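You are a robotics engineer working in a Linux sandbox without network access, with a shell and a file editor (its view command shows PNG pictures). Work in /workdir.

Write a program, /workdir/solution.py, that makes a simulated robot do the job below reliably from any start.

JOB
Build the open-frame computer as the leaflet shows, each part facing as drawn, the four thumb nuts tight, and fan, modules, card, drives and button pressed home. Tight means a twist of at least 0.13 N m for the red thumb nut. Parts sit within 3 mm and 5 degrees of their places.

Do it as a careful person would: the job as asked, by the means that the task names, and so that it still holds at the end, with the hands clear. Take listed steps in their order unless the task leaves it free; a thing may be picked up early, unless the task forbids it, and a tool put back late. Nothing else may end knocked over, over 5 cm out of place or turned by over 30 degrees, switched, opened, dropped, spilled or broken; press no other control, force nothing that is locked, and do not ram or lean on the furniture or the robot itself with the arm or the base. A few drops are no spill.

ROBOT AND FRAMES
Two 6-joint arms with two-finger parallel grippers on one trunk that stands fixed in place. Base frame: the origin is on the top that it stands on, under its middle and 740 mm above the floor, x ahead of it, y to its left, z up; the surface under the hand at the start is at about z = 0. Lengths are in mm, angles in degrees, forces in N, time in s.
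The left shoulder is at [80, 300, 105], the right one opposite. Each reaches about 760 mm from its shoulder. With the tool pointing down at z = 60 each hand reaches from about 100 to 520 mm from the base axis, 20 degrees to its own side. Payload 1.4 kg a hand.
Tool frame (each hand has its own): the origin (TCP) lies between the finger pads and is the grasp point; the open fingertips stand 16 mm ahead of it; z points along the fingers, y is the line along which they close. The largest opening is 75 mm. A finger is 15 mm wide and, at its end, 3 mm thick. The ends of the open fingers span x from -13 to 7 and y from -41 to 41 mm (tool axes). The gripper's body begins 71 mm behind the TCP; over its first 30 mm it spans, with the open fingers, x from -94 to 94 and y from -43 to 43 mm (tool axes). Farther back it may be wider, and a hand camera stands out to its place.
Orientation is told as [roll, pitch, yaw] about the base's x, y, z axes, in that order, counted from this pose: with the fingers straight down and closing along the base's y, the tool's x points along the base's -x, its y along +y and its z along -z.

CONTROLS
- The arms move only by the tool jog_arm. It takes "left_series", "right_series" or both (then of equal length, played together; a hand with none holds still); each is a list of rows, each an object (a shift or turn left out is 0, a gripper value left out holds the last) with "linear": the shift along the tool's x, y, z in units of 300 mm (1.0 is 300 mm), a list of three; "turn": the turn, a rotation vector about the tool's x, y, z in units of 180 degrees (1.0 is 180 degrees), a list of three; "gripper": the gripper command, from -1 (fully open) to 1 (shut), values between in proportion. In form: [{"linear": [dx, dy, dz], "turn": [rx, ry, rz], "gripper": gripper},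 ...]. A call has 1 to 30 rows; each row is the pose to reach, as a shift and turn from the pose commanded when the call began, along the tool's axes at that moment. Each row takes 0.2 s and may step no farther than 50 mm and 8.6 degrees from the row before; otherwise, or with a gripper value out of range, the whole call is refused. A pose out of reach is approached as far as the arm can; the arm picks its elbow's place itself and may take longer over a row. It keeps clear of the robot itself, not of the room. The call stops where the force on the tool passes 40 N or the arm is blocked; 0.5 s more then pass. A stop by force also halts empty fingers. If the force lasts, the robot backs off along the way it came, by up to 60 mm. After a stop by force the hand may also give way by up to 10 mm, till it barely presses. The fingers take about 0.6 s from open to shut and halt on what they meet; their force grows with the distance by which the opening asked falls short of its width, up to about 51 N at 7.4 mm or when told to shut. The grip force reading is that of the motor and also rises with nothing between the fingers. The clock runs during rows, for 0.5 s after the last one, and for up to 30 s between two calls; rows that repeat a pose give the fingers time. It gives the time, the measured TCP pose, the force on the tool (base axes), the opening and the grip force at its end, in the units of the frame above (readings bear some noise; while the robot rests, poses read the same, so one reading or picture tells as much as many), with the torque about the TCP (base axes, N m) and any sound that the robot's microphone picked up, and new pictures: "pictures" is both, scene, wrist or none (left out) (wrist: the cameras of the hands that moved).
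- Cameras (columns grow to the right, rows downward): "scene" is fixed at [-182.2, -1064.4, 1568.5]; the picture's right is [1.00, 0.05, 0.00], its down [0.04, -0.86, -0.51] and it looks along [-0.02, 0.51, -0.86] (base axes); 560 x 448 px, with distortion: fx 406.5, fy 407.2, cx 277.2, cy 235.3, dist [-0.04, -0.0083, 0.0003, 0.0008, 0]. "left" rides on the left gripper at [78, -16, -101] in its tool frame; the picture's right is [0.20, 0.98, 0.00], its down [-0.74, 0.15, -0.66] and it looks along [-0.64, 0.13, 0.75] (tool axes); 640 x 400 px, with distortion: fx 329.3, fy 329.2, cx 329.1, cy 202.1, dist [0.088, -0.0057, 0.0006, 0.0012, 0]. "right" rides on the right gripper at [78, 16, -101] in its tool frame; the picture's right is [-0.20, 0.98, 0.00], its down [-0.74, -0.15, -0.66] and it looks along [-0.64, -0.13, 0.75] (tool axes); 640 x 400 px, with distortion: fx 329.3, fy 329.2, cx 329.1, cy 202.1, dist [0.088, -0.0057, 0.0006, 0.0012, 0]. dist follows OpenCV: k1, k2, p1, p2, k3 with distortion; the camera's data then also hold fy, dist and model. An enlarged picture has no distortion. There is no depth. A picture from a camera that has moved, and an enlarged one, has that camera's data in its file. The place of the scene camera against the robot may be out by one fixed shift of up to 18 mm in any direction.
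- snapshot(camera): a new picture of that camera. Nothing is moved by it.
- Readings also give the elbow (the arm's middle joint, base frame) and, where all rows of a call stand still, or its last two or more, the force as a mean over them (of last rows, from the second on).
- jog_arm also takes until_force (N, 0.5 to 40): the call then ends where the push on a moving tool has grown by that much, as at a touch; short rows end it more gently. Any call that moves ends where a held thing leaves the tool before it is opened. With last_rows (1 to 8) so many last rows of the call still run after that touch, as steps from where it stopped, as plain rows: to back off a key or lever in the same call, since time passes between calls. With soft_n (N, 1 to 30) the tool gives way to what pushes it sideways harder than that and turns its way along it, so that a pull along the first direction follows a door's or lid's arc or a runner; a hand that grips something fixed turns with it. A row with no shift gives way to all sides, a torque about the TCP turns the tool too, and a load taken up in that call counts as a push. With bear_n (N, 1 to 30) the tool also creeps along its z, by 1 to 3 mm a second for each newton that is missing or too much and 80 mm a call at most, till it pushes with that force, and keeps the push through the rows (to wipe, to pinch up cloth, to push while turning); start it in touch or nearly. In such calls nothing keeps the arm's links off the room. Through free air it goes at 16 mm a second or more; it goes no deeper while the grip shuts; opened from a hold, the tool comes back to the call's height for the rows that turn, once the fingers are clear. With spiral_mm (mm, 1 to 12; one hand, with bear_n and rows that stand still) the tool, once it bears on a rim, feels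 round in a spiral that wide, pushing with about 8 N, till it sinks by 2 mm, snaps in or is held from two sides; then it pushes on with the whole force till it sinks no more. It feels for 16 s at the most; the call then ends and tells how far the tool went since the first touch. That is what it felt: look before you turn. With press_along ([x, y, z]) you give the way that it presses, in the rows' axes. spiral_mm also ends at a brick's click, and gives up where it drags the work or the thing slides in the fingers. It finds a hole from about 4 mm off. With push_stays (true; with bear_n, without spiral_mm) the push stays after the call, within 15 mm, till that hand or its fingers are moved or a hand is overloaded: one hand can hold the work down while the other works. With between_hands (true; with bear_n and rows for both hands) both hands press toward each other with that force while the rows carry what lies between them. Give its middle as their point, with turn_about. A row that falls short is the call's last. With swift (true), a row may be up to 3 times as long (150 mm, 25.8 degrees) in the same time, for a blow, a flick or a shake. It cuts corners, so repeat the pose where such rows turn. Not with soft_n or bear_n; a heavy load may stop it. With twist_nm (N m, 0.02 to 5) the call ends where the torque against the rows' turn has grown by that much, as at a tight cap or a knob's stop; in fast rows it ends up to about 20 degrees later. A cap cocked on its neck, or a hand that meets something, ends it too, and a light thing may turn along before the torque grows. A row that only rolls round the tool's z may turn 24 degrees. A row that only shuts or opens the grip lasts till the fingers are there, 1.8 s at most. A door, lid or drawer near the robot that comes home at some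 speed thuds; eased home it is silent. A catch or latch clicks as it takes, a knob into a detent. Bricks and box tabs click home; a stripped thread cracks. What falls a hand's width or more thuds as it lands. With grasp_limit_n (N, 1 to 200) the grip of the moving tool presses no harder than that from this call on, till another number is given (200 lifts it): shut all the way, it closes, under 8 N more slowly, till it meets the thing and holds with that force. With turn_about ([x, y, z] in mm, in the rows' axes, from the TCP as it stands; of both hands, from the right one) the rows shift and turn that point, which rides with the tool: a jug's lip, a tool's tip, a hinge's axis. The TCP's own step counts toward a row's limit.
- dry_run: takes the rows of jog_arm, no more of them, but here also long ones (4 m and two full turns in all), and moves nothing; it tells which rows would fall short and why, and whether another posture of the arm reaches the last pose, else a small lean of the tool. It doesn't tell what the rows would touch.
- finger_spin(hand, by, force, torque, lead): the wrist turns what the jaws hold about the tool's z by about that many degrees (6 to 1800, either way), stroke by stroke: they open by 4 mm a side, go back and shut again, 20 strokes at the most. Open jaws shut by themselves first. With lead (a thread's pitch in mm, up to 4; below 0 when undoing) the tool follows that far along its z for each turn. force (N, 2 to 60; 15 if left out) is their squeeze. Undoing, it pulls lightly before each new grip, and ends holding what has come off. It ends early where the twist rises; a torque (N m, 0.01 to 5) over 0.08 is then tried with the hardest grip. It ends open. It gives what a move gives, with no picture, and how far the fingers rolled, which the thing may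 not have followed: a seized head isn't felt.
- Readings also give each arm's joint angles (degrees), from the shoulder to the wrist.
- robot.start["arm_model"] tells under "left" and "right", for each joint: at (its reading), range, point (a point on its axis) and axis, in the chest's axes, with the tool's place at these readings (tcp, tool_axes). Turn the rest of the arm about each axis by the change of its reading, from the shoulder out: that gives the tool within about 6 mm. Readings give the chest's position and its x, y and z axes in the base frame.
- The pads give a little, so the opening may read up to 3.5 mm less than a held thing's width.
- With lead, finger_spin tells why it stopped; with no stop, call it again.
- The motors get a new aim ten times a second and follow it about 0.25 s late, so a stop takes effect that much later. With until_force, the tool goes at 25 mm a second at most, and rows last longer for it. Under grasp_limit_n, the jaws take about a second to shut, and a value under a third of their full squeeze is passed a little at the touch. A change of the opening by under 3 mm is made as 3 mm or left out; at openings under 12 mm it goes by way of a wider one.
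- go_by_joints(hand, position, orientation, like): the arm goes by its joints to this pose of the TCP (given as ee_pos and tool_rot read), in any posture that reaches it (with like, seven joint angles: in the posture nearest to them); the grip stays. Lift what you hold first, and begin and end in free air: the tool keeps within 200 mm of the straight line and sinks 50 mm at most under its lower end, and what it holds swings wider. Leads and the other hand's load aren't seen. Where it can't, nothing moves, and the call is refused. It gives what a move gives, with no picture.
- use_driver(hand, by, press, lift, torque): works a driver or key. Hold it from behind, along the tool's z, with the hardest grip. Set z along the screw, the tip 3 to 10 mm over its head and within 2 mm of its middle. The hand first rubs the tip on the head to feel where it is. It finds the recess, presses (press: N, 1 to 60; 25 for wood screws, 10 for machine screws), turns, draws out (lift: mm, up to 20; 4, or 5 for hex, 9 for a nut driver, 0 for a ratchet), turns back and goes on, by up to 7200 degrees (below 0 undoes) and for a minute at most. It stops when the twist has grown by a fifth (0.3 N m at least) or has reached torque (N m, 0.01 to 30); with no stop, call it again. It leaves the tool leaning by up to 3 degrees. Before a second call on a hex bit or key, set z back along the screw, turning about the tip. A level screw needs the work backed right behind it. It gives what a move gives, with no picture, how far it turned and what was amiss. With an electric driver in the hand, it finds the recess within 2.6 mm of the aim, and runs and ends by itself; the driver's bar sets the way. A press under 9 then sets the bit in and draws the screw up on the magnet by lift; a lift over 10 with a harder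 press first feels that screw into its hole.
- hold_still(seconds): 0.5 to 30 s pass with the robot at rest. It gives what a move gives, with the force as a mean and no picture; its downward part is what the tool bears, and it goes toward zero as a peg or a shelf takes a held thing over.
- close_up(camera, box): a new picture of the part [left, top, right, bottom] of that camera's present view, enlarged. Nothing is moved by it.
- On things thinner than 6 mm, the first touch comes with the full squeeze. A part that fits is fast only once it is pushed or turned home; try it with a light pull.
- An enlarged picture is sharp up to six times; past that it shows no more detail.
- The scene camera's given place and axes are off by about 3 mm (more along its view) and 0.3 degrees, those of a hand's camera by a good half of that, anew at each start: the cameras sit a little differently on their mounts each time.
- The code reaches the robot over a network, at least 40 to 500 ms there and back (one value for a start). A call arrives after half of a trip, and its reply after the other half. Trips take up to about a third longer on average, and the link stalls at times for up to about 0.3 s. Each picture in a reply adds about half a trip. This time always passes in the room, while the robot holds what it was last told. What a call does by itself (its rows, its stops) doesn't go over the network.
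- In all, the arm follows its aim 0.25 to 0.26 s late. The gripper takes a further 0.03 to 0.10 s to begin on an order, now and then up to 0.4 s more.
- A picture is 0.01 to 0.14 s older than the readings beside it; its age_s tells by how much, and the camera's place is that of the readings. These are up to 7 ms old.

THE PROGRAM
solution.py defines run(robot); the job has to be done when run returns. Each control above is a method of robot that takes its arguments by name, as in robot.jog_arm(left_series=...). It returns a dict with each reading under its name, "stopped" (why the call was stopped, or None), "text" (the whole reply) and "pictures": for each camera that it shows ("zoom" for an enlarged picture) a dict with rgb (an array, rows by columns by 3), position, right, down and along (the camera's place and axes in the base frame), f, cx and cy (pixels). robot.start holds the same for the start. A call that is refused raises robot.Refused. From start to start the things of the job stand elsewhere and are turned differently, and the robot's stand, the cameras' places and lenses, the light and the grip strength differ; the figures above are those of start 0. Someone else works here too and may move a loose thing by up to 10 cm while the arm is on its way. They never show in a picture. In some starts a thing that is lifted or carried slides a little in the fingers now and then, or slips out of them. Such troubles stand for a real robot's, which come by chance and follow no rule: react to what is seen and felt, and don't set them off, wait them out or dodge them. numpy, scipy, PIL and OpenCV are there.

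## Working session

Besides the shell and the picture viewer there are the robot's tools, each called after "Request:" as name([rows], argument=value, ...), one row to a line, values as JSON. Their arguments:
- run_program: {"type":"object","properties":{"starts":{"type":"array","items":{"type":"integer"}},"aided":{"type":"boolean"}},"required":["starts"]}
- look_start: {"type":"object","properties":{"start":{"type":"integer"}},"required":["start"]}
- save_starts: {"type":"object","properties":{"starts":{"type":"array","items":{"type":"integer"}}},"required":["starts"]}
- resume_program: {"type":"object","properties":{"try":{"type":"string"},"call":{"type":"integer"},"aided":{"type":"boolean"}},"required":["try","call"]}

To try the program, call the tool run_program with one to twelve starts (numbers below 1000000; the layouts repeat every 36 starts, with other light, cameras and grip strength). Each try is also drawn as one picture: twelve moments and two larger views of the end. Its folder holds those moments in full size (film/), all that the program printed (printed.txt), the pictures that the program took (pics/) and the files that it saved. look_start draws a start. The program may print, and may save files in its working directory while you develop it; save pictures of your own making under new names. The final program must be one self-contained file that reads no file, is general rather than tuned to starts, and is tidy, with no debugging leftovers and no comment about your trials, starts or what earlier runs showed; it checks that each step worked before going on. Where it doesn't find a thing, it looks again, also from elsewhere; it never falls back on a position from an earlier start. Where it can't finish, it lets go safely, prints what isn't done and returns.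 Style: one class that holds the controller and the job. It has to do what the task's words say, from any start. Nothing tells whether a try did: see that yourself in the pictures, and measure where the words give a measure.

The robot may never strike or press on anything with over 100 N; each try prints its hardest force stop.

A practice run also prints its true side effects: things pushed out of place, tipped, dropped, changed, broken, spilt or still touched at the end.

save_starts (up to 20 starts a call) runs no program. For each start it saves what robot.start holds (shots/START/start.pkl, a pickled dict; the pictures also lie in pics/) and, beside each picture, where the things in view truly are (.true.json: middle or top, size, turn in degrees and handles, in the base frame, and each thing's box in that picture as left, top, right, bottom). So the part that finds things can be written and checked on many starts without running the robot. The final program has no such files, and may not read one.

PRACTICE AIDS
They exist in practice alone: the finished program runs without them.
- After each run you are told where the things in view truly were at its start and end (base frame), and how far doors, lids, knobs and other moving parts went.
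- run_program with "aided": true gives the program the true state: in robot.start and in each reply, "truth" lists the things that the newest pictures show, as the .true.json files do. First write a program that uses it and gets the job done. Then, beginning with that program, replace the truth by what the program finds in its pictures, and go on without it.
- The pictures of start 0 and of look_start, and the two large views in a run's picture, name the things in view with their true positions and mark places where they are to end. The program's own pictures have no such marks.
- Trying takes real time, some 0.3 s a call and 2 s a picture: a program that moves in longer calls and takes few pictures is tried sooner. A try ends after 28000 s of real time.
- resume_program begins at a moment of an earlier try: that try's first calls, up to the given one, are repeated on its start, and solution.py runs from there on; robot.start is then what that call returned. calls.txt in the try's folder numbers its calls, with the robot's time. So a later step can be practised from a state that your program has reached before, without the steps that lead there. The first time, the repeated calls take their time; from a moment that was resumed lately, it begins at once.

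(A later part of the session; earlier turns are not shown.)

```bash
cd /workdir; cat dev/t5.py dev/calib.py dev/rect.py dev/t6.py show.py tab.py solution.py; python tab.py | head -80; ls start0/pics shots/4 shots/4/pics; cat shots/4/pics/000_scene.true.json | head -c 3000
```

```text
from base import *
AX=[2,1,1,1,2,0]
def grav(h,q):
    ch=chain(h,q);ms=[0.1,1.5,1.0,0.47,0.4,0.37,0.4];cs=[[0,0,0],[0,0,130],[120,0,55],[60,0,30],[30,0,0],[80,0,20],[-20,0,-90]]
    t=[]
    for j in range(6):
        a=ch[j][:3,AX[j]];t.append(sum(np.cross((ch[k]@np.r_[cs[k],1])[:3]-ch[j][:3,3],[0,0,-9.81e-3*ms[k]])@a for k in range(j,7)))
    return np.array(t)
def tw(a,o,p): return np.r_[np.cross(a,p-o)*np.pi/180,a]
def nudge(T,d): return pose(rv(d[3:])@T[:3,:3],T[:3,3]+d[:3])
def run(st,feats,show=False):
    D=[o for o in pickle.load(open(f'/tmp/kin{st}.pkl','rb')) if o['score']>.45]
    for o in D:
        o['qm']=ik(o['h'],o['Tm'])[0];qc=ik(o['h'],o['cmd'])[0];o['e']=qc-o['qm'];o['g']=grav(o['h'],o['qm']);o['X']=inv(o['Tm'])@o['C0']
    nf=6*len(feats);x=np.zeros(4+2*nf)
    for it in range(5):
        r=[];A=[];B=nudge(D[0]['B'],np.r_[x[:3],0,0,np.radians(x[3])])
        for o in D:
            k0=4+nf*(o['h']=='right');p=dict(zip(feats,x[k0:][:nf].reshape(-1,6)))
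            F=dict(off=np.ones(6),grav=o['g'],e=o['e'],sgn=np.tanh(o['e']/.3),lin=o['qm']/57,sg=np.tanh(o['g']/.05),sin=np.sin(np.radians(o['qm'])),cos=np.cos(np.radians(o['qm'])))
            q=o['qm']+sum(p[f]*F[f] for f in feats if f in F);ch=chain(o['h'],q);T=ch[-1]
            if 'tool' in p: T=T@pose(rv(np.radians(p['tool'][3:])),p['tool'][:3])
            if 'world' in p: T=pose(rv(np.radians(p['world'][3:]))@T[:3,:3],T[:3,3]+p['world'][:3])
            b=pose(np.eye(3),[60,300*SG[o['h']],0])
            if 'base' in p: T=b@pose(rv(np.radians(p['base'][3:])),p['base'][:3])@inv(b)@T
            if 'plane' in p: T=pose(rv(Rz(q[0])@np.radians(p['plane'][3:]))@T[:3,:3],T[:3,3]+Rz(q[0])@p['plane'][:3])
            P=T[:3,3];J=np.array([tw(ch[j][:3,AX[j]],ch[j][:3,3],P) for j in range(6)]).T;a=np.zeros((6,len(x)))
            for i,f in enumerate(feats):
                if f in F: c=J*F[f]
                elif f=='tool': c=np.kron(np.eye(2),T[:3,:3])
                elif f=='plane': c=np.kron(np.eye(2),Rz(q[0]))
                elif f=='world': c=np.eye(6)
                elif f=='base': c=np.c_[np.eye(6)[:,:3],np.array([tw(v,b[:3,3],P) for v in np.eye(3)]).T]
                a[:,k0+6*i:k0+6*i+6]=c
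            a[:3,:3]=-np.eye(3);a[:,3]=-tw(np.eye(3)[2],B[:3,3],P)
            Tt=B@inv(o['M'])@inv(o['X']);r.append(np.r_[Tt[:3,3]-T[:3,3],np.degrees(logr(Tt[:3,:3]@T[:3,:3].T))]);A.append(a)
        r=np.array(r);w=1/np.array([.5,.5,.5,.15,.15,.15])*np.ones_like(r);w=w/np.sqrt(1+(r*w/3)**2*(it>1))
        pw=np.r_[[3]*4,np.full(2*nf,.15)]
        x+=np.linalg.lstsq(np.r_[(np.array(A)*w[...,None]).reshape(-1,len(x)),np.diag(pw)],np.r_[(r*w).ravel(),-pw*x],rcond=None)[0]
    print(st,feats,'rms',np.sqrt((r**2).mean(0)),'B',x[:4])
    if show:
        for k in range(2):
            for f,v in zip(feats,x[4+nf*k:][:nf].reshape(-1,6)): print('   ',k,f,v)
    return D,r
if __name__=='__main__':
    for st in(0,36,26):
        run(st,['off','base']);run(st,['off','base','tool']);run(st,['off','base','tool','sgn']);run(st,['off','base','tool','e']);run(st,['off','base','tool','e','sgn']);run(st,['off','base','tool','sgn','e','grav'],1);run(st,['off','base','tool','sgn','e','grav','lin','plane','sg'])
from models import *
import models,sys,json,os
sys.path.insert(0,'..')
from mont import mont
def loadP():
    P=json.load(open('P.json')) if os.path.exists('P.json') else {}
    return {n:{**models.P0[n],**{k:v for k,v in P.get(n,{}).items() if k in models.P0[n]}} for n in models.P0}
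def saveP(name,p):
    P=json.load(open('P.json')) if os.path.exists('P.json') else {};P[name]={k:round(float(v),3) for k,v in p.items()};json.dump(P,open('P.json','w'))
def calib(name,P,items,fixed=(),scales=(3,2,1.5,1,.7,.5,.35,.25,.2),sp=5,sr=2.5,sd=2,refit=3):
    """items: dicts v,C,T0,oth,[cov]; scales in mm"""
    P=dict(P);keys=[k for k in P if k not in fixed];Pstart=dict(P)
    for it,sc in enumerate(scales):
        m=make(name,P);ms=[make(name,{**P,k:P[k]+1e-3}) for k in keys];n=len(keys)
        H=np.eye(n)/sd**2;g=np.array([Pstart[k]-P[k] for k in keys])/sd**2;st=[]
        for a in items:
            v,C=a['v'],a['C'];cov=a.get('cov',campose_cov(C,a['T0'],sp,sr))
            if 'T' not in a or (it and it<=refit and it%2==0):
                r=fit(v,C,m,a['T0'],cov,a['oth'],3000)
                if r is None: a['T']=a['T0']
                else: a['T']=r['T']
            T=a['T'];e=visible(v,C,m,T,a['oth'],1200,2.5)
            if len(e['u'])<5: continue
            J=jac(v,e,C,T);M=inv(C)@T;px=np.maximum(sc*v.f/e['X'][:,2:],.6)
            off,q=peaks(v,e,max(3*px.max(),3),max(.7,min(v.f/900,1.5)),6);w=q*np.exp(-.5*(off/px)**2);tot=w.sum(1);res=(w*off).sum(1)/(tot+1e-9);ww=e['w']*tot/(tot+.1)/px[:,0]**2
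            u0=v.proj(edge_points(m,M,e['idx'])[0])
            D=np.stack([((v.proj(edge_points(x,M,e['idx'])[0])-u0)*e['n']).sum(1)*1e3 if len(x['E'])==len(m['E']) else 0*res for x in ms],1)
            Pi=np.linalg.inv(cov);A=(J.T*ww)@J+Pi;B=(J.T*ww)@D;b=(J.T*ww)@res-Pi@diff(T,a['T0']);Ai=np.linalg.inv(A)
            H+=(D.T*ww)@D-B.T@Ai@B;g+=(D.T*ww)@res-B.T@Ai@b;st.append((a,Ai,B,b));a['score']=w.max(1).mean()
        d=np.linalg.solve(H,g)*1.3
        for a,Ai,B,b in st: a['T']=nudge(a['T'],Ai@(b-B@d))
        for k,x in zip(keys,d): P[k]+=x
        print(sc,'score',np.round(np.mean([a.get('score',0) for a in items]),3),'step',np.abs(d).max().round(2),flush=True)
    print(name,{k:round(float(P[k]),2) for k in P})
    return P
def item(p,T,oth=()):
    v=View(p);return dict(v=v,C=v.C0,T0=T,oth=[(fingers(p['width']),p['T'])]+list(oth),p=p)
def sheet(name,P,items,cols=3,s=1,f='/tmp/m.png'):
    m=make(name,P);cv2.imwrite(f,mont([draw(a['v'],a['C'],[(m,a['T'])],a['oth'],2) for a in items],cols,s/2))
from base import *
def rectify(p,C,z,x0,x1,y0,y1,s,grid=10):
    xs,ys=np.meshgrid(np.arange(x0,x1,1/s),np.arange(y1,y0,-1/s))
    q=dict(p);q.update(position=C[:3,3],right=C[:3,0],down=C[:3,1],along=C[:3,2])
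    u=project(q,np.stack([xs.ravel(),ys.ravel(),np.full(xs.size,z)],1)).astype(np.float32).reshape(*xs.shape,2)
    o=cv2.remap(p['rgb'][...,::-1].copy(),u[...,0],u[...,1],cv2.INTER_CUBIC);o=(255*(o/255.)**.75).astype(np.uint8)
    for x in range(int(np.ceil(x0/grid))*grid,int(x1),grid):
        for y in range(int(np.ceil(y0/grid))*grid,int(y1),grid):
            cv2.circle(o,(int((x-x0)*s),int((y1-y)*s)),1,(0,0,255),-1)
        cv2.putText(o,str(x),(int((x-x0)*s)-10,10),0,.35,(255,255,0),1)
    for y in range(int(np.ceil(y0/grid))*grid,int(y1),grid): cv2.putText(o,str(y),(0,int((y1-y)*s)+4),0,.35,(255,255,0),1)
    return o
from base import *
import glob
from t5 import AX,grav
O=pickle.load(open(sorted(glob.glob('../runs/*/out.pkl'))[-1],'rb'))
q0=O[0]['qc']
def Jac(h,q):
    ch=chain(h,q);P=ch[-1][:3,3]
    return np.array([np.r_[np.cross(ch[j][:3,AX[j]],P-ch[j][:3,3])/1000,ch[j][:3,AX[j]]] for j in range(6)]).T
for o in O:
    o['tau']=Jac('left',o['qm']).T@o['F']
for i,o in enumerate(O):
    if o['tag']!='rand' and (o['tag']!='ramp' or i%2==0): print(o['tag'][0],o['t'],(o['qc']-q0)[0].round(1),o['qm']-q0,'e',o['qc']-o['qm'])
E=np.array([o['qc']-o['qm'] for o in O]);Ta=np.array([o['tau'] for o in O])
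for j in range(6):
    c=np.polyfit(E[:,j],Ta[:,j],1);print(j,c*[57.3,1],np.std(Ta[:,j]-np.polyval(c,E[:,j]))/abs(c[0]))
print('----')
for i,o in enumerate(O):
    if (o['tag']=='ramp' and i%4==0) or (i>130 and i<142): print(o['tag'][0],'e',o['qc']-o['qm'],'tau',o['tau'],'F',o['F'])
Rr=[i for i,o in enumerate(O) if o['tag']=='rand']
for j in range(6):
    a=np.array([[O[i]['qc'][j]-O[i-1]['qm'][j],O[i]['qc'][j]-O[i]['qm'][j]] for i in Rr]);
    up=a[a[:,0]>1.5];dn=a[a[:,0]<-1.7]
    print(j,'up',up[:,1].mean().round(2),up[:,1].std().round(2),'dn',dn[:,1].mean().round(2),dn[:,1].std().round(2))
import pickle,cv2,numpy as np,sys
from mont import mont
L=pickle.load(open(sys.argv[1]+'/log.pkl','rb'))
sel=[(i,p) for i,p in enumerate(L) if p['tag'] in sys.argv[4:] or str(i) in sys.argv[4:]]
g=lambda im:(255*(im/255.)**0.7).astype(np.uint8)
cv2.imwrite('/tmp/m.png',mont([g(p['rgb'][::-1,::-1,::-1]) for i,p in sel],int(sys.argv[2]),float(sys.argv[3]),[f"{i} {p['tag']}" for i,p in sel]))
import json,pickle,glob,sys
import numpy as np
for s in range(38):
    d=pickle.load(open(f'shots/{s}/start.pkl','rb'))
    th={}
    for c in ['scene','left','right']:
        for t in json.load(open(f'shots/{s}/pics/000_{c}.true.json'))['things']:
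            th[(t['name'],tuple(t['centre']))]=t
    print('==',s,'L',d['left_ee_pos'],'R',d['right_ee_pos'],'cam',d['pictures']['scene']['position'],d['pictures']['scene']['rgb'].shape,d['pictures']['scene']['f'])
    print('   ','; '.join(f"{t['name'].split()[-1] if 'stand' not in t['name'] else t['name']} {int(t['centre'][0])},{int(t['centre'][1])}@{int(t['yaw'])}" for k,t in sorted(th.items())))
import sys; sys.path.insert(0,'/workdir/dev')
from base import *
def run(robot):
    b=Bot(robot);rng=np.random.default_rng(1);h='left';out=[]
    T=pose(R0,[360,200,100]);b.goj(h,T);q0=ik(h,T)[0]
    def rec(tag):
        out.append(dict(tag=tag,t=b.last['time'],qc=ik(h,b.cmd[h])[0],qm=ik(h,b.meas(h))[0],qr=b.q(h),F=np.r_[b.last[h+'_force'],b.last[h+'_ft_torque']],T=b.meas(h)))
    def go(dq,tag,hold=0): b.move(h,fk(h,q0+dq),hold=hold,step=45,ang=8);rec(tag)
    s=np.array([1,1,-1,-1,1,1.])
    rec('0')
    for k in range(4): b.call('hold_still',seconds=1+k*2);rec('hold')
    for a in list(np.arange(0,3.01,.2))+list(np.arange(2.8,-3.01,-.2)): go(a*s,'ramp')
    for k in range(4): b.call('hold_still',seconds=1+k*2);rec('hold')
    for a in (0,1,2,3,1,0,-1,-2,-3): 
        go(a*s,'step')
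        for k in range(2): b.call('hold_still',seconds=.5);rec('hold')
    for k in range(80): go(rng.uniform(-2,2,6),'rand',hold=k%3)
    pickle.dump(out,open('out.pkl','wb'))
== 0 L [398.2, 293.1, 121.7] R [187.4, -631.0, 116.8] cam [ -182.2 -1064.4  1568.5] (448, 560, 3) 406.5
    card stand 189,-757@-68; chip 336,-502@-59; drive stand 430,222@-104; card 185,-756@-68; motherboard 292,39@-90; sink 328,-620@-84; fan 91,90@33; frame 342,-252@-88; module 528,7@-65; module 562,24@-65; nut 432,-557@-86; nut 473,-615@-132; drive 425,202@-104; drive 435,241@-104; button 134,-496@-113; spacer 194,-620@-143
== 1 L [187.1, 630.7, 107.0] R [398.3, -294.8, 121.3] cam [-327.5 1654.3 1488.9] (448, 560, 3) 336.3
    card stand 210,-307@-61; leaflet 608,84@-95; drive stand 445,649@-96; card 207,-308@-61; motherboard 293,508@-91; sink 234,-87@-96; fan 255,705@-70; module stand 530,451@-64; frame 313,190@-90; module 513,443@-64; module 547,459@-64; nut 367,-199@108; nut 453,-246@94; drive 443,629@-96; drive 447,669@-96; spacer 419,-171@-85
== 2 L [397.3, 293.6, 113.0] R [252.1, -482.9, 122.4] cam [ -490.3 -1067.1  1432.1] (448, 560, 3) 367.4
    card stand 352,-575@-101; chip 332,-303@-78; drive stand 337,446@-103; card 350,-573@-101; motherboard 269,232@-96; fan 195,391@96; module stand 431,220@-83; frame 312,-70@-89; module 413,217@-83; module 450,222@-83; nut 272,-469@168; nut 402,-298@-14; drive 333,426@-103; drive 341,465@-103; spacer 360,-368@-134; spacer 382,-470@-137
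== 3 L [187.3, 628.8, 106.4] R [397.7, -294.4, 121.7] cam [ -674.9 -1690.   1559.9] (448, 560, 3) 494.3
    card stand 217,-358@-65; drive stand 331,624@-93; card 214,-358@-65; motherboard 304,453@-86; sink 500,-249@39; fan 152,670@-136; module stand 475,474@-106; frame 344,149@-96; module 457,480@-106; module 493,469@-106; nut 388,-125@-69; drive 328,600@-93; drive 332,643@-93; button 483,-77@-94
== 4 L [398.6, 293.8, 112.5] R [398.6, -293.3, 120.9] cam [-1266.6  -565.5  1496.3] (448, 560, 3) 337.8
    card stand 352,-346@-57; chip stand 223,-102@-92; leaflet 569,122@-92; chip 223,-102@-92; drive stand 233,645@-76; card 349,-347@-57; motherboard 265,454@-92; sink 470,-229@-6; fan 519,620@-13; module stand 423,441@-87; frame 260,148@-94; module 404,440@-87; module 441,442@-87; nut 426,159@64; drive 228,664@-76; drive 238,626@-76
== 5 L [397.9, 293.5, 124.2] R [86.5, -639.5, 121.3] cam [ -615.  -1126.7  1519.4] (448, 560, 3) 354.9
    chip 413,-510@-79; drive stand 376,244@-90; card 376,-772@-107; motherboard 317,60@-89; sink 241,-526@-69; fan 149,183@-13; frame 333,-254@-101; module 435,45@-90; module 473,45@-90; nut 266,-642@-66; nut 340,-614@7; nut 435,-616@17; drive 376,224@-90; drive 376,264@-90; button 102,-640@-147; spacer 152,-536@118
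== 6 L [398.3, 293.4, 113.7] R [398.2, -293.3, 122.0] cam [ -573.5 -1760.8  1011.8] (448, 560, 3) 438.9
    chip stand 347,-258@-112; chip 347,-258@-112; card 379,-528@-101; motherboard 311,243@-93; sink 161,-395@-78; fan 228,422@24; module stand 516,249@-83; frame 249,12@-179; module 497,247@-83; module 534,252@-83; nut 366,-339@-150; nut 419,-239@32; nut 445,-399@75; drive 352,437@-113; drive 368,473@-113; button 320,-618@118
== 7 L [397.0, 293.9, 112.8] R [399.3, -293.6, 121.2] cam [ -949.  -1208.3  1539.7] (448, 560, 3) 403.2
    card stand 414,-394@-125; leaflet 625,32@-91; card 412,-392@-125; motherboard 310,387@-88; sink 427,-256@-167; fan 114,480@-70; module stand 555,358@-69; frame 313,90@-90; module 537,351@-69; module 573,365@-69; drive 297,570@-112; drive 312,607@-112; button 427,-154@178; spacer 443,173@-28
== 8 L [187.7, 629.9, 103.1] R [398.5, -293.6, 121.2] cam [-541.8 -855.7 1423.7] (448, 560, 3) 378.6
    card stand 210,-263@-56; chip stand 266,-40@-92; chip 266,-40@-92; drive stand 374,665@-106; card 207,-264@-56; motherboard 268,484@-94; sink 445,-70@83; fan 516,693@173; module stand 530,477@-104; frame 347,186@-90; module 511,481@-104; module 548,472@-104; nut 232,-395@72; drive 368,646@-106; drive 379,685@-106; button 500,347@5
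== 9 L [398.9, 293.8, 113.3] R [398.3, -294.1, 121.9] cam [-626.5 1525.  1336.8] (448, 560, 3) 326.4
    chip stand 335,-283@-91; chip 335,-283@-91; drive stand 338,468@-78; card 276,-576@-117; motherboard 299,255@-91; sink 382,-461@173; fan 469,439@143; module stand 465,260@-105; frame 311,-62@-92; module 447,265@-105; module 483,255@-105; nut 440,-300@-112; drive 334,487@-78; drive 343,448@-78; spacer 412,-362@95; spacer 485,-377@161
== 10 L [397.9, 292.6, 112.8] R [398.5, -293.9, 121.4] cam [-1439.   -518.3  1398.6] (448, 560, 3) 346.6
    chip 356,-124@-80; card 234,-365@-61; motherboard 312,395@-90; sink 106,-125@62; fan 156,396@162; module stand 482,418@-77; frame 313,90@-90; module 464,413@-77; module 501,422@-77; nut 474,-137@-85; drive 355,562@-97; drive 360,601@-97; button 387,-213@166; spacer 441,-87@-65; spacer 478,-85@-11; spacer 491,106@-80
== 11 L [397.9, 293.6, 105.2] R [399.1, -293.8, 121.5] cam [-1675.   1615.6   821.4] (448, 560, 3) 335.7
    card stand 349,-269@-106; leaflet 628,135@-90; drive stand 417,694@-83; card 346,-267@-106; motherboard 306,480@-90; sink 258,-21@99; fan 250,673@67; module stand 529,476@-54; frame 320,222@-3; module 514,465@-54; module 545,488@-54; drive 415,713@-83; drive 419,674@-83
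== 12 L [398.4, 292.6, 113.1] R [398.5, -294.1, 121.8] cam [-1014.3  1810.6  1262.6] (448, 560, 3) 350.8
    card stand 231,-247@-86; leaflet 633,315@-90; drive stand 422,717@-93; card 228,-246@-86; motherboard 251,546@-95; sink 477,-124@153; fan 103,690@-95; module stand 421,566@-76; frame 320,246@-90; module 403,561@-76; module 440,570@-76; nut 446,95@118; drive 421,697@-93; drive 423,737@-93; button 464,341@33; spacer 492,74@-99
== 13 L [397.4, 292.6, 115.8] R [398.5, -293.8, 123.3] cam [-1541.5  -561.4  1223.6] (448, 560, 3) 338.0
    card stand 201,-371@-118; chip stand 388,-155@-67; leaflet 604,66@-94; chip 388,-155@-67; drive stand 422,586@-101; card 199,-369@-118; motherboard 307,399@-92; sink 367,-302@-74; fan 162,424@-135; module stand 451,405@-92; frame 349,84@-86; module 432,405@-92; module 470,404@-92; drive 418,566@-101; drive 426,606@-101; spacer 488,-184@37
== 14 L [398.8, 293.0, 135.5] R [398.6, -293.9, 121.2] cam [-1193.8  -901.4  1419.5] (448, 560, 3) 344.0
    chip stand 300,-371@-96; leaflet 625,-222@-90; chip 300,-371@-96; drive stand 371,333@-115; card 311,-639@-90; motherboard 280,140@-92; sink 379,-505@-70; frame 300,-124@-16; module 518,127@-57; module 549,148@-57; nut 438,-368@68; nut 456,-297@120; drive 363,315@-115; drive 380,351@-115; spacer 371,-367@149; spacer 519,-491@45
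== 15 L [397.8, 293.3, 114.5] R [398.4, -294.2, 123.0] cam [-1336.3  1385.4  1505.4] (448, 560, 3) 283.0
    card stand 222,-328@-89; leaflet 516,166@-89; drive stand 202,672@-82; card 219,-326@-89; motherboard 180,504@-89; sink 278,-182@-71; fan 221,782@-164; module stand 353,540@-79; frame 220,209@-89; module 335,536@-79; module 372,543@-79; nut 355,233@91; nut 482,-96@-173; drive 199,692@-82; drive 205,653@-82
== 16 L [398.1, 292.3, 113.0] R [398.0, -294.1, 121.9] cam [-1162.5  -818.8  1165.2] (448, 560, 3) 339.6
    card stand 353,-245@-59; chip stand 280,-9@-67; leaflet 630,245@-89; chip 280,-9@-67; card 350,-245@-59; motherboard 303,545@-90; sink 454,-25@-90; fan 156,491@-37; module stand 450,480@-85; frame 259,224@91; module 431,478@-85; module 469,481@-85; nut 407,322@-62; drive 313,732@-93; drive 315,772@-93; button 226,-79@-68
== 17 L [397.5, 293.4, 112.5] R [399.0, -293.5, 121.2] cam [ -654.5 -1009.5  1154. ] (448, 560, 3) 361.1
    card stand 315,-229@-91; leaflet 603,245@-90; chip 279,-4@-69; card 312,-228@-91; motherboard 309,550@-90; sink 485,-80@-148; fan 85,626@-82; module stand 487,551@-95; frame 335,245@-86; module 468,553@-95; module 506,550@-95; nut 396,-350@116; nut 458,-233@174; drive 342,779@-72; drive 354,741@-72; button 147,177@-83
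== 18 L [397.4, 292.9, 105.5] R [399.4, -293.5, 123.6] cam [-1554.7 -1239.4  1305.7] (448, 560, 3) 395.1
    chip stand 388,-273@-54; chip 388,-273@-54; card 341,-525@-94; motherboard 286,256@-88; sink 111,-91@105; fan 549,385@19; frame 310,-45@-92; module 444,238@-87; module 482,240@-87; nut 429,-445@-129; nut 536,-320@28; drive 312,421@-108; drive 324,459@-108; button 96,-417@140; spacer 374,-461@85; spacer 469,-325@53
== 19 L [398.2, 293.1, 113.3] R [206.4, -516.0, 121.8] cam [-1563.6  -915.9  1075.9] (448, 560, 3) 331.3
    card stand 313,-530@-90; chip 362,-308@-125; card 310,-529@-90; motherboard 303,249@-92; sink 430,-410@16; fan 134,137@-171; frame 315,-47@-88; module 534,221@-76; module 571,229@-76; nut 292,-380@55; nut 297,-425@-92; nut 442,-510@-20; drive 375,451@-82; drive 381,411@-82; spacer 200,-492@22; spacer 382,-629@89
== 20 L [187.6, 630.4, 107.4] R [397.6, -294.1, 121.4] cam [-1274.3  -625.5  1373.3] (448, 560, 3) 341.4
    card stand 205,-352@-110; chip stand 461,36@-61; chip 461,36@-61; drive stand 372,632@-105; card 203,-350@-110; motherboard 304,451@-93; sink 256,-192@160; fan 24,462@124; module stand 527,448@-72; frame 328,206@-8; module 509,442@-72; module 545,454@-72; drive 367,613@-105; drive 377,651@-105; spacer 429,-116@-172; spacer 435,-364@-79
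== 21 L [396.8, 293.0, 113.5] R [398.4, -293.5, 121.4] cam [-1424.1  -741.8  1272.3] (448, 560, 3) 335.3
    card stand 283,-469@-117; drive stand 416,546@-111; card 280,-466@-117; motherboard 305,353@-89; fan 272,607@88; module stand 546,325@-121; frame 304,52@-88; module 529,335@-121; module 562,315@-121; nut 389,-319@-37; nut 393,-204@-73; drive 409,527@-111; drive 423,565@-111; button 483,-120@91; spacer 415,-162@138; spacer 496,-165@57
== 22 L [397.6, 292.7, 112.3] R [399.2, -293.5, 121.3] cam [-1673.  -1347.1  1543.7] (448, 560, 3) 451.8
    card stand 427,-333@-79; chip stand 373,-69@-98; leaflet 632,110@-90; chip 373,-69@-98; drive stand 280,640@-111; card 424,-333@-79; motherboard 304,451@-93; sink 476,-227@166; fan 386,642@84; module stand 473,431@-94; frame 322,157@-90; module 455,432@-94; module 492,430@-94; drive 273,622@-111; drive 287,659@-111; button 438,-104@87
== 23 L [397.5, 293.1, 112.7] R [397.8, -294.3, 121.6] cam [-1239.9 -1052.6  1297.1] (448, 560, 3) 346.8
    chip stand 302,-368@-118; chip 302,-368@-118; drive stand 451,313@-87; card 202,-659@-126; motherboard 273,143@-89; sink 500,-461@-174; fan 253,383@62; frame 331,-147@-92; module 424,132@-76; module 461,142@-76; nut 442,-394@-87; drive 450,336@-87; drive 452,293@-87; button 397,-404@-176; spacer 392,-355@112; spacer 500,-277@86
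== 24 L [397.5, 294.2, 112.1] R [397.5, -293.3, 121.0] cam [-1222.1  -827.3  1154.9] (448, 560, 3) 337.5
    card stand 305,-337@-76; chip stand 416,-68@-68; leaflet 611,113@-89; chip 416,-68@-68; drive stand 423,652@-104; card 302,-336@-76; motherboard 303,445@-90; fan 167,610@-93; module stand 463,445@-78; frame 292,157@-89; module 444,440@-78; module 481,449@-78; nut 433,104@-19; drive 418,633@-104; drive 428,672@-104; button 452,-306@116
== 25 L [397.3, 292.2, 112.1] R [398.8, -294.4, 121.5] cam [-1249.1  -773.   1127.9] (448, 560, 3) 333.3
    card stand 300,-212@-71; leaflet 621,224@-92; chip 391,-12@-70; card 296,-211@-71; motherboard 304,549@-90; sink 116,-70@-176; fan 167,771@-39; module stand 491,556@-97; frame 313,240@-90; module 472,558@-97; module 509,553@-97; nut 460,193@-158; drive 417,701@-101; drive 424,740@-101; button 466,144@138; spacer 554,-110@37
== 26 L [399.2, 294.3, 123.0] R [171.8, -533.1, 121.9] cam [-1236.3 -1057.2  1341.5] (448, 560, 3) 332.5
    chip 373,-505@-84; card 391,-739@-101; motherboard 268,50@-95; sink 76,-458@1; fan 281,225@-174; frame 278,-251@-87; module 478,11@-73; module 514,22@-73; nut 310,-528@-22; nut 450,-537@28; nut 467,-262@179; drive 381,275@-62; drive 399,239@-62; spacer 185,-572@97; spacer 212,-652@33; spacer 287,-567@-20
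== 27 L [397.7, 293.9, 112.3] R [399.2, -293.6, 121.0] cam [-1557.8  1413.8  1473. ] (448, 560, 3) 376.3
    drive stand 329,348@-94; card 417,-604@-97; motherboard 286,151@-89; sink 243,-578@150; fan 83,105@35; frame 316,-160@-89; module 484,145@-62; module 518,163@-62; nut 408,-409@140; nut 485,-381@147; drive 328,328@-94; drive 331,368@-94; button 472,-157@-172; spacer 372,-357@-172; spacer 454,-201@84; spacer 470,-332@173
== 28 L [397.3, 292.8, 113.8] R [397.8, -293.9, 122.3] cam [-1514.7  -885.8  1509.1] (448, 560, 3) 385.8
    card stand 420,-378@-106; chip stand 286,-167@-76; leaflet 608,65@-93; chip 286,-167@-76; drive stand 288,581@-113; card 418,-376@-106; motherboard 291,385@-91; sink 433,-184@-72; fan 167,562@-180; module stand 500,384@-78; frame 269,88@-89; module 482,380@-78; module 519,388@-78; drive 280,562@-113; drive 296,599@-113; spacer 520,-246@-32
== 29 L [397.7, 293.5, 112.9] R [398.4, -294.1, 121.2] cam [-994.  -781.4 1372.5] (448, 560, 3) 346.9
    card stand 332,-360@-96; chip stand 267,-89@-120; leaflet 612,97@-90; chip 267,-89@-120; card 329,-359@-96; motherboard 283,444@-91; sink 505,-249@-158; fan 107,496@109; module stand 493,428@-79; frame 313,140@-90; module 474,425@-79; module 511,432@-79; nut 465,-85@30; drive 422,619@-100; drive 428,659@-100; button 398,-256@-11
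== 30 L [190.6, 630.1, 103.1] R [399.1, -293.6, 121.6] cam [-540.1 -690.5 1551.5] (448, 560, 3) 341.6
    card stand 352,-322@-89; chip stand 280,-90@-99; chip 280,-90@-99; drive stand 350,617@-91; card 350,-321@-89; motherboard 269,440@-82; sink 309,-203@-79; fan 281,734@30; frame 264,127@91; module 487,397@-81; module 524,403@-81; nut 429,-157@-24; nut 443,-265@-60; drive 349,597@-91; drive 350,637@-91; spacer 417,-386@-166
== 31 L [398.3, 293.1, 113.2] R [398.1, -294.4, 122.0] cam [-1168.6 -1566.2   824.9] (448, 560, 3) 400.8
    card stand 408,-366@-83; leaflet 620,19@-89; drive stand 448,513@-61; card 405,-365@-83; motherboard 305,329@-90; sink 543,-244@-3; fan 26,124@-161; module stand 499,335@-107; frame 313,40@-89; module 481,340@-107; module 517,329@-107; nut 467,-119@85; drive 438,531@-61; drive 458,496@-61; spacer 409,-192@73
== 32 L [397.6, 293.4, 113.3] R [227.3, -501.6, 121.9] cam [-948.7 1821.4 1345.6] (448, 560, 3) 439.3
    chip 448,-293@-80; card 392,-659@-74; motherboard 311,150@-91; sink 258,-409@-79; fan 439,311@-30; frame 260,-105@-6; module 493,126@-110; module 528,113@-110; nut 221,-508@-99; nut 331,-323@6; nut 365,-379@106; drive 229,356@-69; drive 243,318@-69; button 393,-457@-168; spacer 196,-701@108; spacer 467,-496@-52
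== 33 L [397.9, 293.3, 109.2] R [398.9, -294.3, 122.2] cam [-1766.   1702.9  1269.5] (448, 560, 3) 386.7
    leaflet 561,148@-89; drive stand 226,608@-116; motherboard 227,397@-79; sink 290,-320@9; fan 388,539@-26; module stand 405,354@-86; frame 283,89@-88; module 386,352@-86; module 424,355@-86; nut 404,-416@155; drive 218,590@-116; drive 235,626@-116; spacer 418,-207@-140; spacer 429,-129@-120
== 34 L [398.4, 293.2, 112.9] R [397.3, -294.0, 121.8] cam [-1145.3  -816.   1217.4] (448, 560, 3) 342.0
    card stand 222,-326@-76; chip stand 447,-78@-120; chip 447,-78@-120; card 219,-325@-76; motherboard 284,451@-87; sink 307,-193@77; fan 178,625@169; module stand 490,423@-93; frame 319,151@-85; module 471,424@-93; module 509,422@-93; nut 426,-194@-165; drive 384,670@-54; drive 407,638@-54; button 478,155@-144; spacer 531,-265@-122
== 35 L [398.1, 292.7, 112.6] R [398.5, -294.0, 121.1] cam [-1634.2  1893.2  1314.2] (448, 560, 3) 384.6
    card stand 320,-189@-80; leaflet 617,333@-90; drive stand 464,725@-88; card 317,-188@-80; motherboard 319,553@-90; sink 480,-102@-18; fan 162,740@2; module stand 463,557@-90; frame 318,244@-93; module 444,557@-90; module 482,557@-90; nut 466,196@83; drive 463,745@-88; drive 464,705@-88
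== 36 L [398.3, 293.0, 121.7] R [187.5, -630.8, 116.6] cam [-1117.8 -1750.9  1184.6] (448, 560, 3) 410.1
    card stand 189,-757@-68; chip stand 336,-502@-59; chip 336,-502@-59; drive stand 430,222@-104; card 185,-756@-68; motherboard 292,39@-90; sink 328,-620@-84; frame 342,-252@-88; module 528,7@-65; module 562,24@-65; nut 432,-557@-86; nut 473,-615@-132; drive 425,202@-104; drive 435,241@-104; button 134,-496@-113; spacer 194,-620@-143
== 37 L [187.2, 630.9, 107.1] R [398.2, -294.8, 121.4] cam [-600.6 -944.4 1260.2] (448, 560, 3) 368.2
    card stand 210,-307@-61; chip 338,-42@-87; drive stand 445,649@-96; card 207,-308@-61; motherboard 293,508@-91; sink 234,-87@-96; fan 255,705@-70; frame 313,190@-90; module 513,443@-64; module 547,459@-64; nut 367,-199@108; nut 453,-246@94; drive 443,629@-96; drive 447,669@-96; button 444,-2@168; spacer 419,-171@-85
shots/4:
pics
start.pkl

shots/4/pics:
000_left.json
000_left.png
000_left.true.json
000_right.json
000_right.png
000_right.true.json
000_scene.json
000_scene.png
000_scene.true.json

start0/pics:
000_left.json
000_left.png
000_right.json
000_right.png
000_scene.json
000_scene.png
{"time_s": 0.0, "things": [{"name": "open frame", "centre": [260.0, 148.0, 23.0], "size": [336.0, 196.0, 46.0], "yaw": -94.0, "tilt": 0, "foot_top_z": [0.0, 46.0], "box": [377, 220, 437, 265]}, {"name": "green motherboard", "centre": [265.0, 454.0, 36.0], "size": [203.0, 170.0, 32.0], "yaw": -92.0, "tilt": 0, "foot_top_z": [20.0, 52.0], "box": [351, 202, 389, 223]}, {"name": "cpu chip", "centre": [223.0, -102.0, 16.0], "size": [38.0, 38.0, 4.0], "yaw": -92.0, "tilt": 0, "foot_top_z": [14.0, 19.0], "box": [432, 265, 441, 271]}, {"name": "heat sink", "centre": [470.0, -229.0, 18.0], "size": [128.0, 56.0, 35.0], "yaw": -6.0, "tilt": 0, "foot_top_z":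 [0.0, 35.0]}, {"name": "red thumb nut", "centre": [426.0, 159.0, 10.0], "size": [18.0, 18.0, 20.0], "yaw": 64.0, "tilt": 0, "foot_top_z": [0.0, 20.0]}, {"name": "heat sink fan", "centre": [519.0, 620.0, 8.0], "size": [56.0, 56.0, 15.0], "yaw": -13.0, "tilt": 0, "foot_top_z": [0.0, 15.0], "box": [370, 187, 381, 195]}, {"name": "ram module", "centre": [404.0, 440.0, 21.0], "size": [133.0, 7.0, 34.0], "yaw": -87.0, "tilt": 4, "foot_top_z": [4.0, 38.0], "box": [377, 201, 393, 214]}, {"name": "ram module", "centre": [441.0, 442.0, 21.0], "size": [133.0, 7.0, 34.0], "yaw": -87.0, "tilt": 4, "foot_top_z": [4.0, 38.0], "box": [380, 199, 396, 211]}, {"name": "graphics card", "centre": [349.0, -347.0, 42.0], "size": [18.0, 144.0, 76.0], "yaw": -57.0, "tilt": 2, "foot_top_z": [4.0, 80.0], "box": [484, 267, 495, 295]}, {"name": "solid-state drive", "centre": [238.0, 626.0, 54.0], "size": [7.0, 70.0, 100.0], "yaw": -76.0, "tilt": 0, "foot_top_z": [4.0, 104.0], "box": [345, 191, 353, 205]}, {"name": "solid-state drive", "centre": [228.0, 664.0, 54.0], "size": [7.0, 70.0, 100.0], "yaw": -76.0, "tilt": 0, "foot_top_z": [4.0, 104.0], "box": [341, 188, 348, 203]}, {"name": "card stand", "centre": [352.0, -346.0, 8.0], "size": [60.0, 120.0, 15.0], "yaw": -57.0, "tilt": 0, "foot_top_z": [0.0, 15.0], "box": [480, 275, 494, 296]}, {"name": "module stand", "centre": [423.0, 441.0, 5.0], "size": [152.0, 70.0, 10.0], "yaw": -87.0, "tilt": 0, "foot_top_z": [0.0, 11.0], "box": [375, 201, 398, 216]}, {"name": "computer leaflet", "centre": [569.0, 122.0, 133.0], "size": [420.0, 193.0, 265.0], "yaw": -92.0, "tilt": 0, "foot_top_z": [0.0, 265.0], "box": [409, 174, 488, 250]}, {"name": "chip stand", "centre": [223.0, -102.0, 7.0], "size": [48.0, 48.0, 14.0], "yaw": -92.0, "tilt": 0, "foot_top_z": [0.0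, 14.0], "box": [429, 268, 442, 274]}, {"name": "drive stand", "centre": [233.0, 645.0, 11.0], "size": [80.0, 90.0, 22.0], "yaw": -76.0, "tilt": 0, "foot_top_z": [0.0, 22.0], "box": [337, 197, 354, 209]}]}
```

View /workdir/start0/pics/000_scene.png

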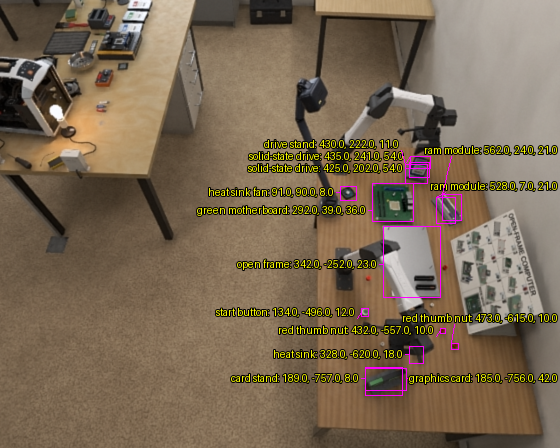

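```bash
cd /workdir; cat mont.py; python - <<'E'
import pickle
L=pickle.load(open('runs/006_start4/log.pkl','rb'))
print([(i,p['tag'],int(p['f'])) for i,p in enumerate(L)])
E
python show.py runs/006_start4 3 0.8 1 3 5 7 9 11 13 15 17; cp /tmp/m.png /tmp/m1.png;  python show.py runs/006_start4 3 0.8 19 21 23 25 27 29 31 33 77; cp /tmp/m.png /tmp/m2.png
```

```text
import sys,cv2,numpy as np
def mont(ims,cols,scale=1.0,labels=None):
    ims=[cv2.resize(i,None,fx=scale,fy=scale,interpolation=cv2.INTER_AREA if scale<1 else cv2.INTER_CUBIC) if scale!=1 else i.copy() for i in ims]
    h=max(i.shape[0] for i in ims); w=max(i.shape[1] for i in ims)
    rows=(len(ims)+cols-1)//cols
    o=np.zeros((rows*h,cols*w,3),np.uint8)
    for k,i in enumerate(ims):
        if labels: cv2.putText(i,labels[k],(4,14),cv2.FONT_HERSHEY_SIMPLEX,0.5,(0,255,255),1)
        o[k//cols*h:k//cols*h+i.shape[0],k%cols*w:k%cols*w+i.shape[1]]=i
    return o
if __name__=='__main__':
    out,cols,scale=sys.argv[1],int(sys.argv[2]),float(sys.argv[3])
    fs=sys.argv[4:]
    cv2.imwrite(out,mont([cv2.imread(f) for f in fs],cols,scale,[f.split('/')[-1][:-4] for f in fs]))
[(0, 'card', 329), (1, 'cardz', 657), (2, 'card', 329), (3, 'cardz', 712), (4, 'card', 329), (5, 'cardz', 702), (6, 'card', 329), (7, 'cardz', 765), (8, 'card', 329), (9, 'cardz', 634), (10, 'card', 329), (11, 'cardz', 660), (12, 'card', 329), (13, 'cardz', 656), (14, 'sink', 329), (15, 'sinkz', 887), (16, 'sink', 329), (17, 'sinkz', 929), (18, 'sink', 329), (19, 'sinkz', 945), (20, 'sink', 329), (21, 'sinkz', 1006), (22, 'chip', 329), (23, 'chipz', 1617), (24, 'chip', 329), (25, 'chipz', 1636), (26, 'chip', 329), (27, 'chipz', 1900), (28, 'chip', 329), (29, 'chipz', 1679), (30, 'chip', 329), (31, 'chipz', 1723), (32, 'chip', 329), (33, 'chipz',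 1617), (34, 'board', 329), (35, 'boardz', 594), (36, 'board', 329), (37, 'boardz', 626), (38, 'board', 329), (39, 'boardz', 604), (40, 'board', 329), (41, 'boardz', 578), (42, 'board', 329), (43, 'boardz', 629), (44, 'board', 329), (45, 'boardz', 605), (46, 'board', 329), (47, 'boardz', 596), (48, 'board', 329), (49, 'boardz', 618), (50, 'board', 329), (51, 'boardz', 585), (52, 'frame', 329), (53, 'framez', 536), (54, 'frame', 329), (55, 'framez', 523), (56, 'frame', 329), (57, 'framez', 493), (58, 'frame', 329), (59, 'framez', 517), (60, 'frame', 329), (61, 'framez', 514), (62, 'frame', 329), (63, 'framez', 507), (64, 'frame', 329), (65, 'framez', 518), (66, 'frame', 329), (67, 'framez', 552), (68, 'bays', 329), (69, 'baysz', 653), (70, 'bays', 329), (71, 'baysz', 703), (72, 'bays', 329), (73, 'baysz', 663), (74, 'bays', 329), (75, 'baysz', 719), (76, 'nut', 329), (77, 'nutz', 2000), (78, 'nut', 329), (79, 'nutz', 2000), (80, 'ram', 329), (81, 'ramz', 777), (82, 'ram', 329), (83, 'ramz', 824), (84, 'ram', 329), (85, 'ramz', 763), (86, 'ram', 329), (87, 'ramz', 706), (88, 'ram', 329), (89, 'ramz', 729), (90, 'drive', 329), (91, 'drivez', 777), (92, 'drive', 329), (93, 'drivez', 788), (94, 'drive', 329), (95, 'drivez', 810), (96, 'drive', 329), (97, 'drivez', 764), (98, 'drive', 329), (99, 'drivez', 790), (100, 'fan', 329), (101, 'fanz', 1876), (102, 'fan', 329), (103, 'fanz', 1718), (104, 'fan', 329), (105, 'fanz', 1697)]
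```

View /tmp/m1.png

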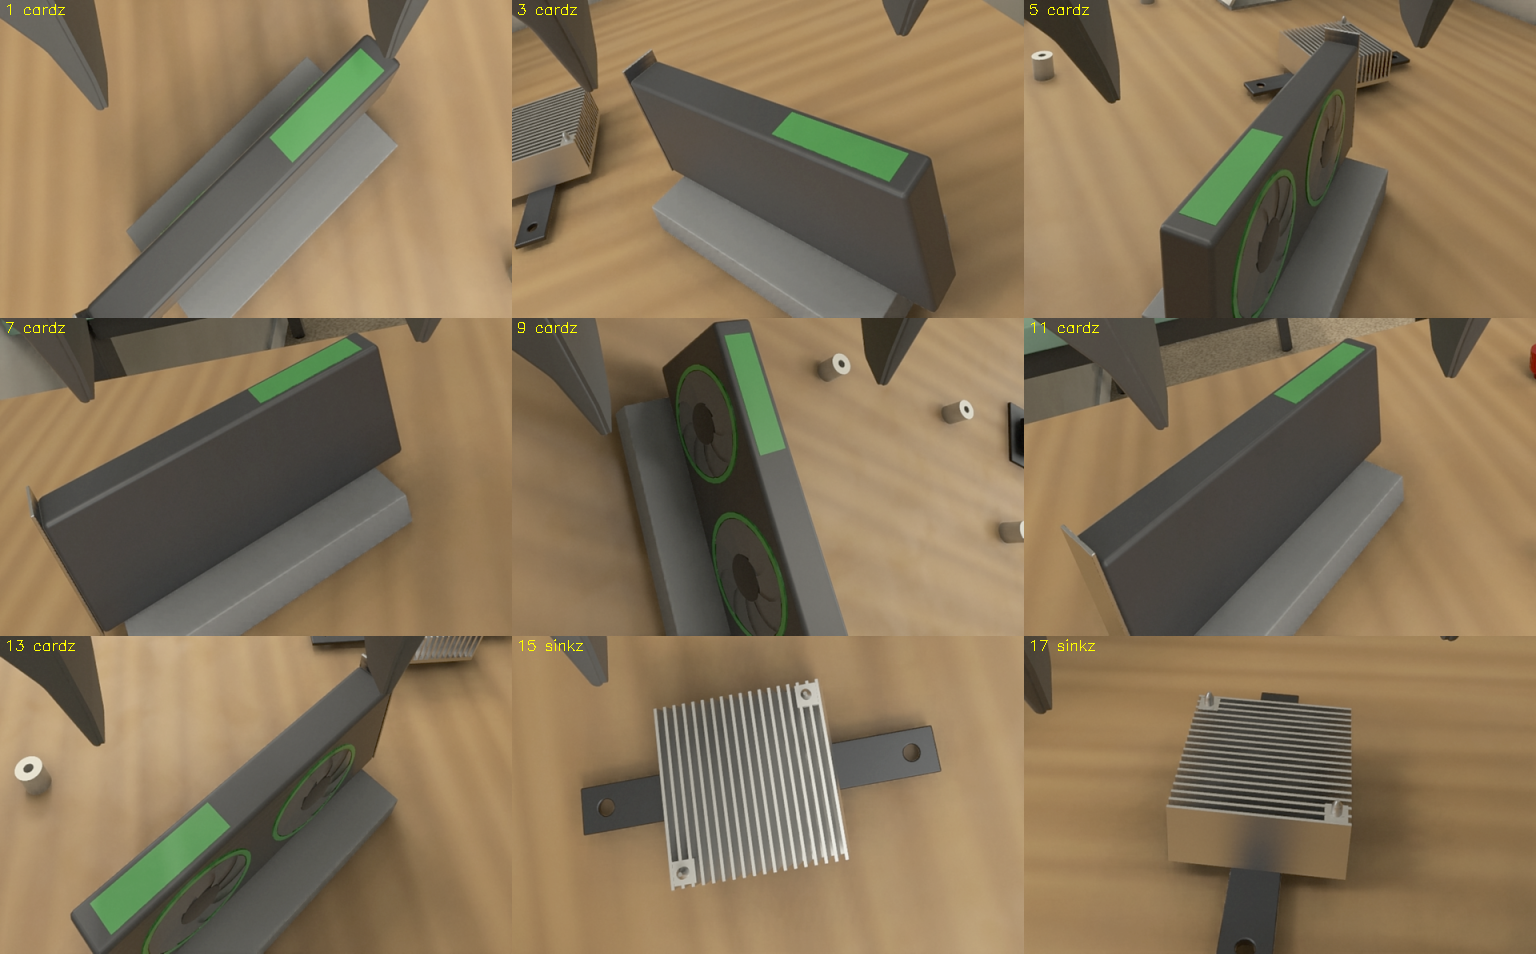

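View /tmp/m2.png

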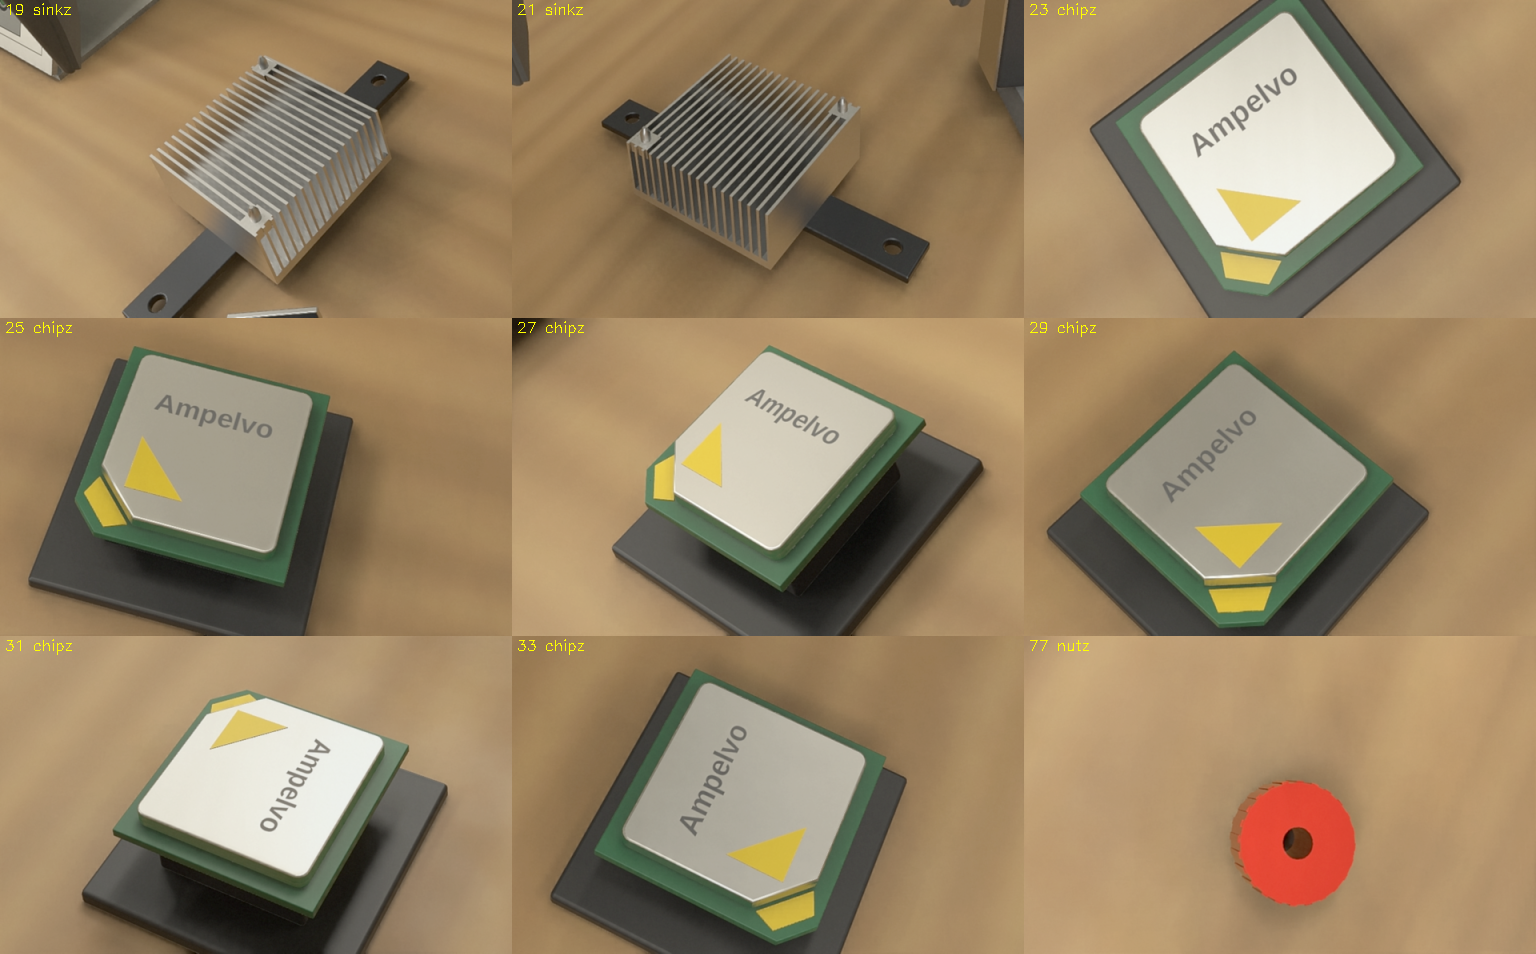

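```bash
cd /workdir; python show.py runs/006_start4 3 0.8 79 81 83 85 87 89 91 93 95; cp /tmp/m.png /tmp/m1.png;  python show.py runs/006_start4 3 0.8 97 99 101 103 105 69 71 73 75; cp /tmp/m.png /tmp/m2.png
```

```text
(no output)
```

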